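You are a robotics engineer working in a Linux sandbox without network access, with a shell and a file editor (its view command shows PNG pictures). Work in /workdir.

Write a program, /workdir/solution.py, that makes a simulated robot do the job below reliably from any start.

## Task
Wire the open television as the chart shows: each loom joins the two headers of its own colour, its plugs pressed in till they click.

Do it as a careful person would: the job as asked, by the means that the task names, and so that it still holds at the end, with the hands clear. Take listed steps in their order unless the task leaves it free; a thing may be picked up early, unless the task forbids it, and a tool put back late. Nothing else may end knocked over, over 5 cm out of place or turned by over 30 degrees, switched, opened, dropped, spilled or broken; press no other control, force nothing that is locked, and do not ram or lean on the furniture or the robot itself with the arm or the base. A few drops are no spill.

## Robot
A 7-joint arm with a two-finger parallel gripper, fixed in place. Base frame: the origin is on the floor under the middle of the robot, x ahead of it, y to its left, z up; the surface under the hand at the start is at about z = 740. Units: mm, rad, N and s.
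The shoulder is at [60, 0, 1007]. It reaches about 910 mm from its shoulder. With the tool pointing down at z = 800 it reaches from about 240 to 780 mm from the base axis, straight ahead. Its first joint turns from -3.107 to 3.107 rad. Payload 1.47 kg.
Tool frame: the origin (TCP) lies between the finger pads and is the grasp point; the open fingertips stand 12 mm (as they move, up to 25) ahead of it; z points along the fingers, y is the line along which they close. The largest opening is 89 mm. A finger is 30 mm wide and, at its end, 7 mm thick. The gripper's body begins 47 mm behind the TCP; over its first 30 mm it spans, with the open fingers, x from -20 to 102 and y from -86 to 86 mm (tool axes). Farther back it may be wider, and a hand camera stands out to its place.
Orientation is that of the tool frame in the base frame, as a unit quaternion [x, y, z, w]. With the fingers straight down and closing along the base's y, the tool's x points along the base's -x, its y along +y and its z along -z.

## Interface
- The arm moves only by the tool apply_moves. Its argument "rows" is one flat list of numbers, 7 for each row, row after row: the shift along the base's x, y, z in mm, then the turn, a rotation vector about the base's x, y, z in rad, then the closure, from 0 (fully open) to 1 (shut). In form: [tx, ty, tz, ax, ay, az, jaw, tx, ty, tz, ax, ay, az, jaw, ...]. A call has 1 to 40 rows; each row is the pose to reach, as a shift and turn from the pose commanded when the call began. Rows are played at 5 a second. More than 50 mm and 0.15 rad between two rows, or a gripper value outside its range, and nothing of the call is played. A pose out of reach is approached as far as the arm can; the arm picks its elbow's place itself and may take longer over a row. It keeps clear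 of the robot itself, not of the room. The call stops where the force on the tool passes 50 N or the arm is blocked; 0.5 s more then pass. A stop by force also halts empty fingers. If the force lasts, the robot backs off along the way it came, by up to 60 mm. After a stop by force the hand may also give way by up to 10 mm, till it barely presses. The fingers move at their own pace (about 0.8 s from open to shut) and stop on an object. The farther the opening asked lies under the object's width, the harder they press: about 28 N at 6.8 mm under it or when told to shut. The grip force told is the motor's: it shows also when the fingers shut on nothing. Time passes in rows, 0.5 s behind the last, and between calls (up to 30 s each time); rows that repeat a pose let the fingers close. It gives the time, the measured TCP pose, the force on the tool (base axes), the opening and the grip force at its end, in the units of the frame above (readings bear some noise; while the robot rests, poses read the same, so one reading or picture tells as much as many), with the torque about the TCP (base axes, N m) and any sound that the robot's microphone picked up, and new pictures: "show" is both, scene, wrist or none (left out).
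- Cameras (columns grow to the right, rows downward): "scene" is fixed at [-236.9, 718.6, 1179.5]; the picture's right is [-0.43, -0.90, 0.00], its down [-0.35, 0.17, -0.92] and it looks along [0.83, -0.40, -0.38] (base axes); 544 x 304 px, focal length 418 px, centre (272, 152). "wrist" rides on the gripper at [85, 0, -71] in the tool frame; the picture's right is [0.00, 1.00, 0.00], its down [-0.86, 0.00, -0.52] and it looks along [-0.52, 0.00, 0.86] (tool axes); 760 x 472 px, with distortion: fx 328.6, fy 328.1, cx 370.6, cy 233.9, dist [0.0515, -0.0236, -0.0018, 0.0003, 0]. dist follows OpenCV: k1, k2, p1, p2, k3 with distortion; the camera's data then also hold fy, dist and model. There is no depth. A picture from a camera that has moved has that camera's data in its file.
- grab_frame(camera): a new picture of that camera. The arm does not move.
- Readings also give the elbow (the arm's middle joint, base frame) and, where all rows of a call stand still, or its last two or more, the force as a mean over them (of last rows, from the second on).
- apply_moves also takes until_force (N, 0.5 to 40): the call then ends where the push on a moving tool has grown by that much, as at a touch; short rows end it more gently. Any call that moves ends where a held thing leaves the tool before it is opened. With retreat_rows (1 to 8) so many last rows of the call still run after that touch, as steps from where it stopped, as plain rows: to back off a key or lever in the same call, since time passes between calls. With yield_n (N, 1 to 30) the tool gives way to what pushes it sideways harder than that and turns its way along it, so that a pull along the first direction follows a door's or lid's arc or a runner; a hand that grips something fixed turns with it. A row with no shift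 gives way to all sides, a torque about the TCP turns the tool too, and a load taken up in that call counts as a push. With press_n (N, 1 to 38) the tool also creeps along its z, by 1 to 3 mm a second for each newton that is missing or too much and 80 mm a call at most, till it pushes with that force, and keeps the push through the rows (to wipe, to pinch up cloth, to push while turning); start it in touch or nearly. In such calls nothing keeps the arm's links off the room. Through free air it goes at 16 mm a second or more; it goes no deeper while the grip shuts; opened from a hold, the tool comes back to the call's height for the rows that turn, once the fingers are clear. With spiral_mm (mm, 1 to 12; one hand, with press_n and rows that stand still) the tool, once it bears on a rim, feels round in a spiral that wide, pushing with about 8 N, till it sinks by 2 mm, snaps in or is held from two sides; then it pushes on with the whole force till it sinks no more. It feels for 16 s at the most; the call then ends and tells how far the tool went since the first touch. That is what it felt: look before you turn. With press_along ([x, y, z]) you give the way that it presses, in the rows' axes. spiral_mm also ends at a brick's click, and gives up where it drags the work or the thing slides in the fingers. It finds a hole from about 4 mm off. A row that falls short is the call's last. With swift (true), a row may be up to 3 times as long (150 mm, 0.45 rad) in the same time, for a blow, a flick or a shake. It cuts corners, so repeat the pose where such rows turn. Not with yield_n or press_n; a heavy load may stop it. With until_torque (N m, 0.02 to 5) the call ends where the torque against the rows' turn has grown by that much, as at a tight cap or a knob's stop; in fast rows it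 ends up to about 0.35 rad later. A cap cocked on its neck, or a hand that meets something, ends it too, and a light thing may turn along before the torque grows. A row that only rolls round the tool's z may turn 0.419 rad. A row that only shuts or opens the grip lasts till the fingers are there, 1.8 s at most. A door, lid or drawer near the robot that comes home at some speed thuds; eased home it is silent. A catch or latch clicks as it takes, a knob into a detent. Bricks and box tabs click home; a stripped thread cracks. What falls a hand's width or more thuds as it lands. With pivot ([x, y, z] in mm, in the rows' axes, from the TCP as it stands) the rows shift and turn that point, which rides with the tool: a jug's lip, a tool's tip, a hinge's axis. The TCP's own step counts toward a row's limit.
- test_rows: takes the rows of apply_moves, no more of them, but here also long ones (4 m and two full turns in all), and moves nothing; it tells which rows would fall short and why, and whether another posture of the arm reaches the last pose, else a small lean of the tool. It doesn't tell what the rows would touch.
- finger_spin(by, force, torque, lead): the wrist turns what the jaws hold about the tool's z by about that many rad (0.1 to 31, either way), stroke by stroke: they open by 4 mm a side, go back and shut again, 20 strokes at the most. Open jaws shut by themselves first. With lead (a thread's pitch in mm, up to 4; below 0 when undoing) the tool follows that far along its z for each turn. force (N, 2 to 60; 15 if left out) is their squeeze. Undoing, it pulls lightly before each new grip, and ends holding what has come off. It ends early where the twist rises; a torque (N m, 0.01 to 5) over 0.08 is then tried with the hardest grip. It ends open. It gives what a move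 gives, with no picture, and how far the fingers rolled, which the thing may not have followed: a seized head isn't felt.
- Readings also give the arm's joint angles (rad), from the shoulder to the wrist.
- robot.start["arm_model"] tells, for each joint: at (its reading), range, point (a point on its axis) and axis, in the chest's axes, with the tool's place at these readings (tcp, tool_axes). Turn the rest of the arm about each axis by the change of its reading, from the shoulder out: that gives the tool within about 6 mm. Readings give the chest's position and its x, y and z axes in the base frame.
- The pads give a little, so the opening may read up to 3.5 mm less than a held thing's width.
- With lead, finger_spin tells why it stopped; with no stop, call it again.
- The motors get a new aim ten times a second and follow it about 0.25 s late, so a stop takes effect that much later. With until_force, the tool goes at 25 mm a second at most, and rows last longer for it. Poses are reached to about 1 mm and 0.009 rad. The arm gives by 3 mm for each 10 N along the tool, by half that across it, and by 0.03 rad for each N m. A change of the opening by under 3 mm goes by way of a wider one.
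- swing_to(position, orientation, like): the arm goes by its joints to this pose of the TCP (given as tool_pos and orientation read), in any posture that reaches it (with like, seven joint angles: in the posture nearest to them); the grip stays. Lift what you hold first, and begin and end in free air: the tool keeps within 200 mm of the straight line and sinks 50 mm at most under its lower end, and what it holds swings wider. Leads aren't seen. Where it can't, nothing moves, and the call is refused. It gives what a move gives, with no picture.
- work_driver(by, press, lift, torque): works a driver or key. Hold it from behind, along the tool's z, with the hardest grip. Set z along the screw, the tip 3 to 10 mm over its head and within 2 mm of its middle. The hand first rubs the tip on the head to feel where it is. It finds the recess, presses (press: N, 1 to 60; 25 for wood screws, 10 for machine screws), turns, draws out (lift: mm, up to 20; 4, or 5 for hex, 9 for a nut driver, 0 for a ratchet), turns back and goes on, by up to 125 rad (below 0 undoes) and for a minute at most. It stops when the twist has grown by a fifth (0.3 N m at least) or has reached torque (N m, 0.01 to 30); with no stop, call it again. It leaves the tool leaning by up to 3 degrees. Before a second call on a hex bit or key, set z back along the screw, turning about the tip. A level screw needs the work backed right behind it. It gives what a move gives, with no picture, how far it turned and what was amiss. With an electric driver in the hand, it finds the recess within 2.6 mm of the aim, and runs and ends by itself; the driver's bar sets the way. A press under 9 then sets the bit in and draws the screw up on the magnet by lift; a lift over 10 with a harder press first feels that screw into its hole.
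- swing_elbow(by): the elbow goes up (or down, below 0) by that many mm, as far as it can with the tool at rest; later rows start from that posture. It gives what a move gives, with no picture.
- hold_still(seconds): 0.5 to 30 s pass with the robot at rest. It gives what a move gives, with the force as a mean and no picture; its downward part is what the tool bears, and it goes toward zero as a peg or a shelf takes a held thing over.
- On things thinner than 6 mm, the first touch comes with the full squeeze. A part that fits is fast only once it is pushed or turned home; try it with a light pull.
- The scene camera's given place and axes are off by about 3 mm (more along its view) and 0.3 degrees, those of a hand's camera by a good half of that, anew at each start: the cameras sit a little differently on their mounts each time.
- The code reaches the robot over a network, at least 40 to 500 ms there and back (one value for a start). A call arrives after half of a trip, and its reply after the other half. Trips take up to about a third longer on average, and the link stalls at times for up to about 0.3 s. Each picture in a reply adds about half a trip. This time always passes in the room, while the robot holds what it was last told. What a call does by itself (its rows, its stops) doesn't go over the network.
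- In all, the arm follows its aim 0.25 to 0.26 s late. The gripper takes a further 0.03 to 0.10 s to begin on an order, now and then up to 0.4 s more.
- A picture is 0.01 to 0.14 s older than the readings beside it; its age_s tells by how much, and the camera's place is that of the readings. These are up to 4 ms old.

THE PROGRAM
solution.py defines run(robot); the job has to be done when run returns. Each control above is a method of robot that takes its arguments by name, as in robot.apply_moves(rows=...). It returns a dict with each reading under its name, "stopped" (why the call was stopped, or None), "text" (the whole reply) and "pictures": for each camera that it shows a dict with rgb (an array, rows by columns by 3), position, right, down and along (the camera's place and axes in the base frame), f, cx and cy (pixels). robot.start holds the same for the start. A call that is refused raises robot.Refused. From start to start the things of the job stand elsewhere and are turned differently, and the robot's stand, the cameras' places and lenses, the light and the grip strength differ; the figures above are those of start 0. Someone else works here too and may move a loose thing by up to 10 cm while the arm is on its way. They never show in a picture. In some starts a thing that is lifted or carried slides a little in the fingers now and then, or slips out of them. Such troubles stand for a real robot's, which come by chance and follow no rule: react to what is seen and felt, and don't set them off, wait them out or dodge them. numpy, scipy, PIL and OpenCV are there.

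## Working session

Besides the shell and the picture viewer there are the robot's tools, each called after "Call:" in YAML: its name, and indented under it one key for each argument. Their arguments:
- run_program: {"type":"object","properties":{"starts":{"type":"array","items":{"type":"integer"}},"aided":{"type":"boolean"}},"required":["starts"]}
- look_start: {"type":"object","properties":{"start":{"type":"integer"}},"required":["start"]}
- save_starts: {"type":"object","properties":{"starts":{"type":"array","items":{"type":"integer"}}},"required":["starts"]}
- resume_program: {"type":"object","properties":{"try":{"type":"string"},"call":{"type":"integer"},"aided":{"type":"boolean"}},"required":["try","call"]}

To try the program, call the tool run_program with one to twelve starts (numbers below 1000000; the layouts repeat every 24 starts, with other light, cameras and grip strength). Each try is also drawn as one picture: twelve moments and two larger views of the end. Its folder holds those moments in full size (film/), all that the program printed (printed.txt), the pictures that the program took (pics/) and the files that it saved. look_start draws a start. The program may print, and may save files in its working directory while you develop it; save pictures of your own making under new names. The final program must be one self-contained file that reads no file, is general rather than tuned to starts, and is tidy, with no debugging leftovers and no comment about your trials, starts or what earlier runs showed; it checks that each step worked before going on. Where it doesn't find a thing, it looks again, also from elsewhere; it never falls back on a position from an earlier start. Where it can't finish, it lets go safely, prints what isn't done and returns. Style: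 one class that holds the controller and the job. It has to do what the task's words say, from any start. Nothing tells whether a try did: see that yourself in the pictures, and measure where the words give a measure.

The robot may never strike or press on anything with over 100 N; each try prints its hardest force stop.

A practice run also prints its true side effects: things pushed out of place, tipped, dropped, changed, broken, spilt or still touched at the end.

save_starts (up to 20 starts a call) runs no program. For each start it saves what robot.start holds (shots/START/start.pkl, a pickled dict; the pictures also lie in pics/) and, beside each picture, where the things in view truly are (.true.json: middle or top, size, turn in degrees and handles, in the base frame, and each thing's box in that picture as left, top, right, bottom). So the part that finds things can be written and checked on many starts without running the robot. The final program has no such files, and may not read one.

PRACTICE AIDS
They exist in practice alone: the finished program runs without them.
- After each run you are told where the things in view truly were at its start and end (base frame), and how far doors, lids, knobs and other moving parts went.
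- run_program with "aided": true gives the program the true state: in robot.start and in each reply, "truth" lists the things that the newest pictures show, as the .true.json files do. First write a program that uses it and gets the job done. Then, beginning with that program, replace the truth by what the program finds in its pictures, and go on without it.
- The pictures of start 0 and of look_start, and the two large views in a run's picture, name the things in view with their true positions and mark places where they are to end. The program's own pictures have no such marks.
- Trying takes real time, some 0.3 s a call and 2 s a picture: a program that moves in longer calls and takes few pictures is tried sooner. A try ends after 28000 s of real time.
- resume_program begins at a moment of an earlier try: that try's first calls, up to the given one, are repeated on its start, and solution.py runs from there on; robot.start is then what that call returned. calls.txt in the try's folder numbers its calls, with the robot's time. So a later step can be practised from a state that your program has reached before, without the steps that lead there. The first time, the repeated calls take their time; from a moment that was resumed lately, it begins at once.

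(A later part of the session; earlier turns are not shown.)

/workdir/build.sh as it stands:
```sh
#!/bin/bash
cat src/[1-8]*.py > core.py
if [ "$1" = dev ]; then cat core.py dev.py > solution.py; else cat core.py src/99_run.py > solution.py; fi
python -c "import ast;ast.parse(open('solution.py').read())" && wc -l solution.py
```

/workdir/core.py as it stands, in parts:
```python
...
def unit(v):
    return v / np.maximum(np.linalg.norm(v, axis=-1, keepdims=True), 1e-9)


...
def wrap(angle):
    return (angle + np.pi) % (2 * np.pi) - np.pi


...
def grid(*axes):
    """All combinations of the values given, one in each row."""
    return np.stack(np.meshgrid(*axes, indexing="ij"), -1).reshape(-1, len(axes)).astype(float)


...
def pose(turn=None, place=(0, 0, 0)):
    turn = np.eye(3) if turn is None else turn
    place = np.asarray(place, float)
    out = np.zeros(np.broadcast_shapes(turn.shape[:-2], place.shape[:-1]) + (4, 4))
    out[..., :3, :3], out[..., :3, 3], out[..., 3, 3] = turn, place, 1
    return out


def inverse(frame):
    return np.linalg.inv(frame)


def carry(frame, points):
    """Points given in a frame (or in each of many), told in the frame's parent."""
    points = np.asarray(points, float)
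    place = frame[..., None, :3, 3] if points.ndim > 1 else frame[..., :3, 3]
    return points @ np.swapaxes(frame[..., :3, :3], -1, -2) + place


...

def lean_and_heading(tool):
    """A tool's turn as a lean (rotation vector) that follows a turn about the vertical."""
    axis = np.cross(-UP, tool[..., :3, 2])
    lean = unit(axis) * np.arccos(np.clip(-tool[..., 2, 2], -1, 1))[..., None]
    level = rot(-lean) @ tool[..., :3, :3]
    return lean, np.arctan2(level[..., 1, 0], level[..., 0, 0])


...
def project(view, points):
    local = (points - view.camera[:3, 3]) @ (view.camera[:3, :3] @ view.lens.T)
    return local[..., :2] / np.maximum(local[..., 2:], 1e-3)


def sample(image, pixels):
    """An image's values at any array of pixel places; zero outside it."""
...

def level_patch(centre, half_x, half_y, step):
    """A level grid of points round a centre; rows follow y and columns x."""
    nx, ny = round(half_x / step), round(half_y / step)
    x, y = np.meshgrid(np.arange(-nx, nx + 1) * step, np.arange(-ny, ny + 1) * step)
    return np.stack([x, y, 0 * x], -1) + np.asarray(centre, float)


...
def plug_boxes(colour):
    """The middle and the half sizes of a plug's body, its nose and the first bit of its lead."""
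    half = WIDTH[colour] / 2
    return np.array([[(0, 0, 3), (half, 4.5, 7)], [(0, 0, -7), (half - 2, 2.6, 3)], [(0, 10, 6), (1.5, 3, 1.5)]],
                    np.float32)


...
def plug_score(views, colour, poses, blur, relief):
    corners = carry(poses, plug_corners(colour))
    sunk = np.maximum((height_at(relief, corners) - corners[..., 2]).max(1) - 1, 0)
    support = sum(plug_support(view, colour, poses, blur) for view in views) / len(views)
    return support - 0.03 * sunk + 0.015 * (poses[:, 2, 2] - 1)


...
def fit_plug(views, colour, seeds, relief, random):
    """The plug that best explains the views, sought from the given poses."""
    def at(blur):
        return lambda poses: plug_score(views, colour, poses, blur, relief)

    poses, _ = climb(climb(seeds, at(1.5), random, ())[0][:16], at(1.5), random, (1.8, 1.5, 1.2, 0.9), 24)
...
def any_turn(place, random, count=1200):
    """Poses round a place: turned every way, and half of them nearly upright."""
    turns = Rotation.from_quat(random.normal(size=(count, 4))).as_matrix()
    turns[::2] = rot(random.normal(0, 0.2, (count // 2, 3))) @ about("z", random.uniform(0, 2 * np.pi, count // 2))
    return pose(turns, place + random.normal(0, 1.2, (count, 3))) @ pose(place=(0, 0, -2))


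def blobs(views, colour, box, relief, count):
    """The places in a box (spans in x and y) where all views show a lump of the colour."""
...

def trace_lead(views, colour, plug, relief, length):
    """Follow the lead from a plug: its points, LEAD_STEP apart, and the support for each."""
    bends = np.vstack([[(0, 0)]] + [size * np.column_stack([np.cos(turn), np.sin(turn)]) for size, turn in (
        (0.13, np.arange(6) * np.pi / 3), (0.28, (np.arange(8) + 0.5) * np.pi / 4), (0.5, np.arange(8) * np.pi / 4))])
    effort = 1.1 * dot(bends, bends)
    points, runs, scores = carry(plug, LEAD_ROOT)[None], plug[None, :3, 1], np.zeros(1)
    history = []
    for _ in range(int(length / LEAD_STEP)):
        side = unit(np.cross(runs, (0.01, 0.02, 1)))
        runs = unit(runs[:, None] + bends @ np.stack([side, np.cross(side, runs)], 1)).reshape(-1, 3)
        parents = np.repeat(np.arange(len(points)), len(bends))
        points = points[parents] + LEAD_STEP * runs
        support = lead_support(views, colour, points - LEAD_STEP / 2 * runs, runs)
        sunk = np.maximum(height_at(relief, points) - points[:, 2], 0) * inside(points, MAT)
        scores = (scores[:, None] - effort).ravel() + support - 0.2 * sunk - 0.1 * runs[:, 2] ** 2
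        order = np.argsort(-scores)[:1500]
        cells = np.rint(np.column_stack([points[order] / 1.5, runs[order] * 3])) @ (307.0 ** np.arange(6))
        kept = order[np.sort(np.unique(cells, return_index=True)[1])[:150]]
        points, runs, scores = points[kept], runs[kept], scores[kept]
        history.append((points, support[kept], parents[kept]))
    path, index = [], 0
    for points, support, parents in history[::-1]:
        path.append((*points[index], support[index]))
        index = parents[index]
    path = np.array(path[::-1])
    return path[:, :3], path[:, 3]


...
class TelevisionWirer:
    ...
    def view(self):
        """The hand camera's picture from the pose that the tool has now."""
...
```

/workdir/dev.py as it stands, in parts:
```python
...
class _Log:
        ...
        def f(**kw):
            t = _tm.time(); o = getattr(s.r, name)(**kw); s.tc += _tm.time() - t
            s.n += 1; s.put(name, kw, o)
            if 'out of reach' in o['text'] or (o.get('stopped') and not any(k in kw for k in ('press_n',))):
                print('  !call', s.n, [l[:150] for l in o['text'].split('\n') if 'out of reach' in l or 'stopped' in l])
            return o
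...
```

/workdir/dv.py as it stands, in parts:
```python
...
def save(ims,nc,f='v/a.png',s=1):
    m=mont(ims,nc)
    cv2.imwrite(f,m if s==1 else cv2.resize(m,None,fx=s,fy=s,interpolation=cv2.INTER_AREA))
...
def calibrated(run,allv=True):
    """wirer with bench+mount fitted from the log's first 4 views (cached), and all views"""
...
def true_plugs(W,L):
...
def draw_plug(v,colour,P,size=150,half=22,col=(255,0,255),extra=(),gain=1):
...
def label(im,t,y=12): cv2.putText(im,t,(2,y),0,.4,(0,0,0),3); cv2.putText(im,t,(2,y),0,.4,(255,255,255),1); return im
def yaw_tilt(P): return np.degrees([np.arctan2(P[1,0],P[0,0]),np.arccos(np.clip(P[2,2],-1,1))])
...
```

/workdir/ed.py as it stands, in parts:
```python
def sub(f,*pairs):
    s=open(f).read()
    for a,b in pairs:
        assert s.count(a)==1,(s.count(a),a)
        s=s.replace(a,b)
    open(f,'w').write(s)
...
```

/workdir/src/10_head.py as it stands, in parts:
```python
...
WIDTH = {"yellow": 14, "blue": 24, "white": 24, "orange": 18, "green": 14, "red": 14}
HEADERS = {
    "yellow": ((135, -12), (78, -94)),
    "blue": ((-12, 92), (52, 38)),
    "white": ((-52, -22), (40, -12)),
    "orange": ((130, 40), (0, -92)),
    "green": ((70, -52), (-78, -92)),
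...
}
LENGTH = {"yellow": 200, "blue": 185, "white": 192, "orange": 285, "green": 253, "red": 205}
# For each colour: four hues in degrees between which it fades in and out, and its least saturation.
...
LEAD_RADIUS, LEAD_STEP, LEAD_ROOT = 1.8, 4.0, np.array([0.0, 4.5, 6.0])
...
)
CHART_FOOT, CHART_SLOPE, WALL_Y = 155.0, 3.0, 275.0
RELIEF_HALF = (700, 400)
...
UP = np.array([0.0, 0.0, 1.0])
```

View /workdir/v/a.png

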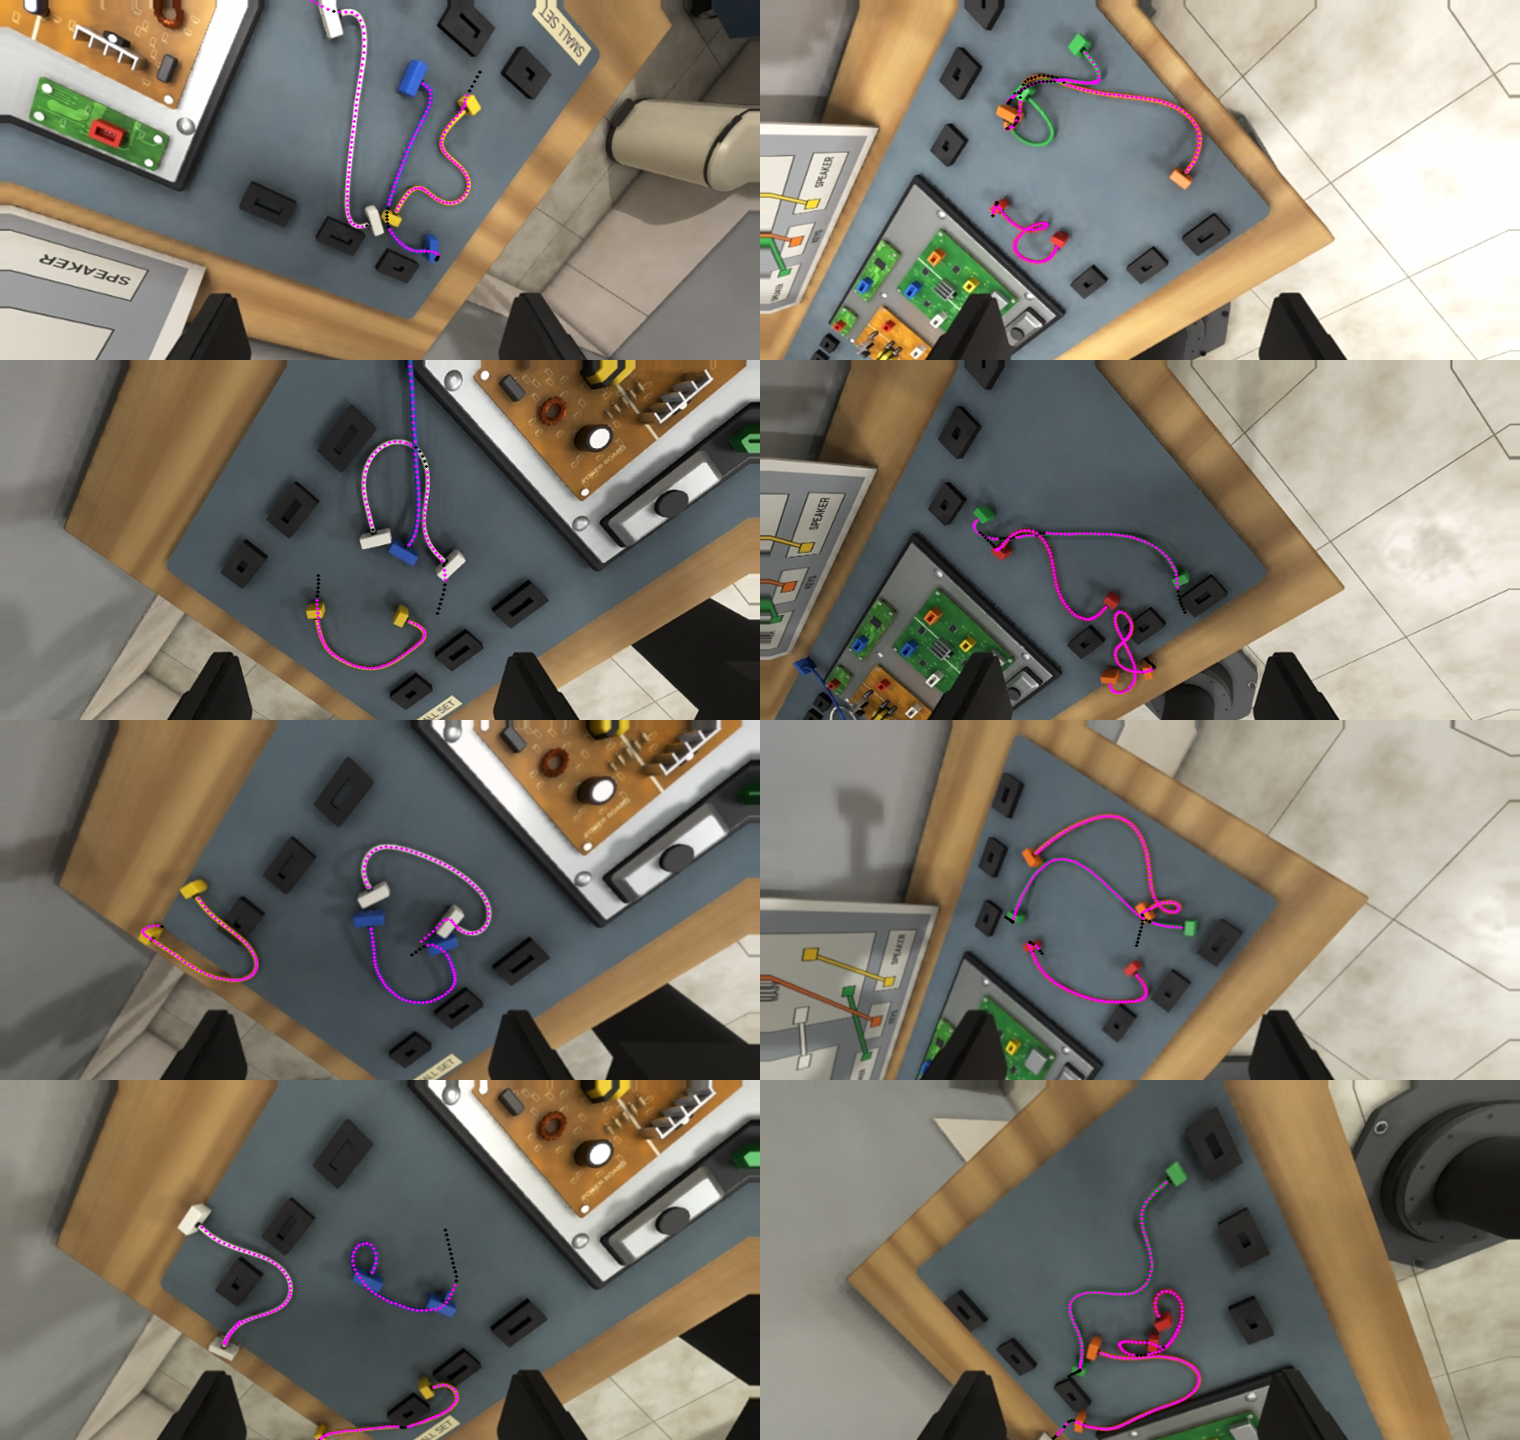

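```bash
cd /workdir
python - <<'E'
from ed import *
sub('src/10_head.py',('{"yellow": 200, "blue": 185, "white": 192, "orange": 285, "green": 253, "red": 205}','{"yellow": 202, "blue": 191, "white": 191, "orange": 272, "green": 252, "red": 202}'),
('155.0, 3.0, 275.0','148.0, 3.0, 270.0'))
sub('src/45_lead.py',('''def trace_lead(views, colour, plug, relief, length):
    """Follow the lead from a plug: its points, LEAD_STEP apart, and the support for each."""''','''def trace_lead(views, colour, relief, plug, other=None):
    """Follow the lead from a plug, to the other if that is known: its points and the support for each."""'''),
('''    for _ in range(int(length / LEAD_STEP)):
''','''    for left in np.arange(LENGTH[colour] - LEAD_STEP, -LEAD_STEP / 2, -LEAD_STEP):
'''),
('''        order = np.argsort(-scores)[:1500]
''','''        for end in (plug, other)[:1 + (other is not None)]:
            scores -= 0.8 * (abs(carry(inverse(end), points) - body) < half).all(1)
        if other is not None:
            stub = min(left, 10)
            way = np.linalg.norm(points - carry(other, LEAD_ROOT + (0, stub, 0)), axis=1)
            scores -= 0.15 * np.maximum(way + stub - left - 2, 0)
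        order = np.argsort(-scores)[:1500]
'''),
('''    history = []
''','''    body, half = plug_boxes(colour)[0]
    history = []
'''))
sub('src/40_plug.py',('''    def at(blur):
        return lambda poses: plug_score(views, colour, poses, blur, relief)
''','''    views = showing(views, seeds[:, :3, 3].mean(0))
    if len(views) < 2:
        return SimpleNamespace(pose=seeds[0], score=0.0)

    def at(blur):
        return lambda poses: plug_score(views, colour, poses, blur, relief)
'''))
sub('src/30_pic.py',('def level_patch(','''def showing(views, place):
    """Those of the views in which a place and its near surroundings lie."""
    near = place + grid(*[(-7, 7)] * 3)
    return [view for view in views if sample(view.seen, project(view, near)).mean() > 0.8]


def level_patch('''))
E
cat >> src/45_lead.py <<'E'
def plugs_at_end(lead, random, count=3000):
    """Poses that a plug may have at the end of a traced lead."""
    index = random.integers(len(lead) - 5, len(lead), count)
    back = unit(unit(lead[index - 2] - lead[index]) + random.normal(0, 0.2, (count, 3)))
    up = UP + random.normal(0, 1, (count, 3)) * random.choice((0.25, 5), (count, 1))
    across = unit(np.cross(back, up))
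    roots = lead[index] - back * random.uniform(0, 8, (count, 1))
    return pose(np.stack([across, back, np.cross(across, back)], -1), roots) @ pose(place=-LEAD_ROOT)


def find_loom(views, colour, box, seated, relief, random):
    """A loom's loose plugs and its lead, given the plugs that are seated; `sure` if all fits together."""
    found = []

    def consider(seeds):
        plug = fit_plug(views, colour, seeds, relief, random)
        if plug.score > 0.3 and all(apart(plug.pose, seat) > 11 for seat in seated):
            ranked = sorted(found + [plug], key=lambda one: -one.score)
            found[:] = [one for rank, one in enumerate(ranked)
                        if all(apart(one.pose, better.pose) > 11 for better in ranked[:rank])]

    def joined(plugs):
        ends = seated + [plug.pose for plug in plugs]
        lead, support = trace_lead(views, colour, relief, *ends)
        least = min([plug.score for plug in plugs] + [1])
        worst = ndimage.uniform_filter1d(support, 12).min()
        return SimpleNamespace(plugs=ends[len(seated):], lead=lead, support=support,
                               score=least + 0.5 * support.mean() + 0.3 * worst,
                               sure=len(ends) == 2 and least > 0.42 and support.mean() > 0.4 and worst > 0)

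    loose = 2 - len(seated)
    if not loose:
        return joined([])
    for place in blobs(views, colour, box, relief, 4):
        if all(np.linalg.norm(place - seat[:3, 3]) > 14 for seat in seated) and sum(
                plug.score > 0.75 for plug in found) < loose:
            consider(any_turn(place, random))
    if not seated and not found:
        return None
    best = joined(found[:loose])
    if best.sure and best.score > 1.2:
        return best
    first = found[:loose - 1]
    half = joined(first)
    consider(plugs_at_end(half.lead, random))
    whole = [joined(first + [plug]) for plug in found[:3] if all(apart(plug.pose, one.pose) > 11 for one in first)]
    return max([loom for loom in whole if loom.sure] or [half], key=lambda loom: loom.score)


E
python - <<'E'
from ed import *
sub('src/20_geom.py',('def lean_and_heading(','''def apart(frame, other):
    return np.linalg.norm(frame[..., :3, 3] - other[..., :3, 3], axis=-1)


def lean_and_heading('''))
E
./build.sh dev; cat > /tmp/a.py <<'E'
from dv import *
from core import *
ims=[]
for s in map(int,sys.argv[1:]):
    W,L,V=calibrated(f'013_start{s}'); T=true_plugs(W,L)
    ground=cv2.erode(W.relief,np.ones((5,5)))
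    for c in WIDTH:
        left=c in('yellow','blue','white'); vs=V[4:7] if left else V[7:10]
        t=time.time(); f=find_loom(vs,c,(-520,-130,-230,250) if left else (130,520,-230,250),[],ground,W.random)
        o=''
        for P in f.plugs:
            tr=min(T.get(c,[(np.eye(4),0)]),key=lambda q:np.linalg.norm(q[0][:3,3]-P[:3,3]))
            e=np.linalg.norm(P[:3,3]-tr[0][:3,3]); yt=yaw_tilt(P)
            o+=' | %.1f dyaw %.0f tilt %.0f/%d'%(e,np.degrees(wrap(np.radians(yt[0]-yaw_tilt(tr[0])[0]))),yt[1],tr[1]) if e<15 else ' | tilt %.0f'%yt[1]
            if (1.8<e<15 or yt[1]>35): ims+=[label(draw_plug(v,c,P,125),'%d'%s) for v in vs]
        if f.score<1.45 or not f.sure: print(s,c,f.sure,'%.2f'%f.score,o,'t %.1f'%(time.time()-t))
save(ims,12)
E
python /tmp/a.py 2 4 8 14 17 20 0 5
```

```text
869 solution.py
2 yellow True 1.39  | 1.2 dyaw 1 tilt 2/4 | 1.0 dyaw 1 tilt 0/2 t 1.2
2 white True 1.22  | 2.3 dyaw -1 tilt 4/0 | 1.0 dyaw 0 tilt 1/0 t 1.5
2 orange False 1.22  | 0.6 dyaw 0 tilt 2/0 t 2.1
2 green False 1.10  | 0.8 dyaw 0 tilt 4/5 t 2.0
4 blue True 1.30  | 0.8 dyaw 0 tilt 3/0 | 7.5 dyaw -7 tilt 13/1 t 1.1
4 white True 1.44  | 1.2 dyaw -1 tilt 2/0 | 1.3 dyaw -0 tilt 2/0 t 0.8
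14 red True 1.44  | 1.1 dyaw 1 tilt 1/2 | 1.2 dyaw 1 tilt 2/1 t 1.0
17 red False 1.54  | 1.0 dyaw -1 tilt 6/4 t 1.0
20 yellow True 1.30  | 1.4 dyaw -0 tilt 9/9 | 1.4 dyaw 1 tilt 1/0 t 1.2
20 blue True 1.38  | 0.9 dyaw -0 tilt 3/0 | 1.9 dyaw -0 tilt 2/0 t 1.2
20 white True 1.14  | 0.2 dyaw -0 tilt 2/1 | 0.7 dyaw -179 tilt 6/3 t 1.7
0 green True 1.20  | 1.1 dyaw 1 tilt 1/0 | 7.9 dyaw 14 tilt 46/17 t 1.9
0 red True 1.34  | 0.8 dyaw 0 tilt 11/9 | 0.9 dyaw -1 tilt 10/11 t 0.8
5 white True 1.21  | 0.6 dyaw 0 tilt 4/1 | 0.7 dyaw -2 tilt 3/0 t 1.1
5 green True 1.28  | 0.6 dyaw 1 tilt 0/0 | 0.9 dyaw -1 tilt 2/0 t 1.0
```

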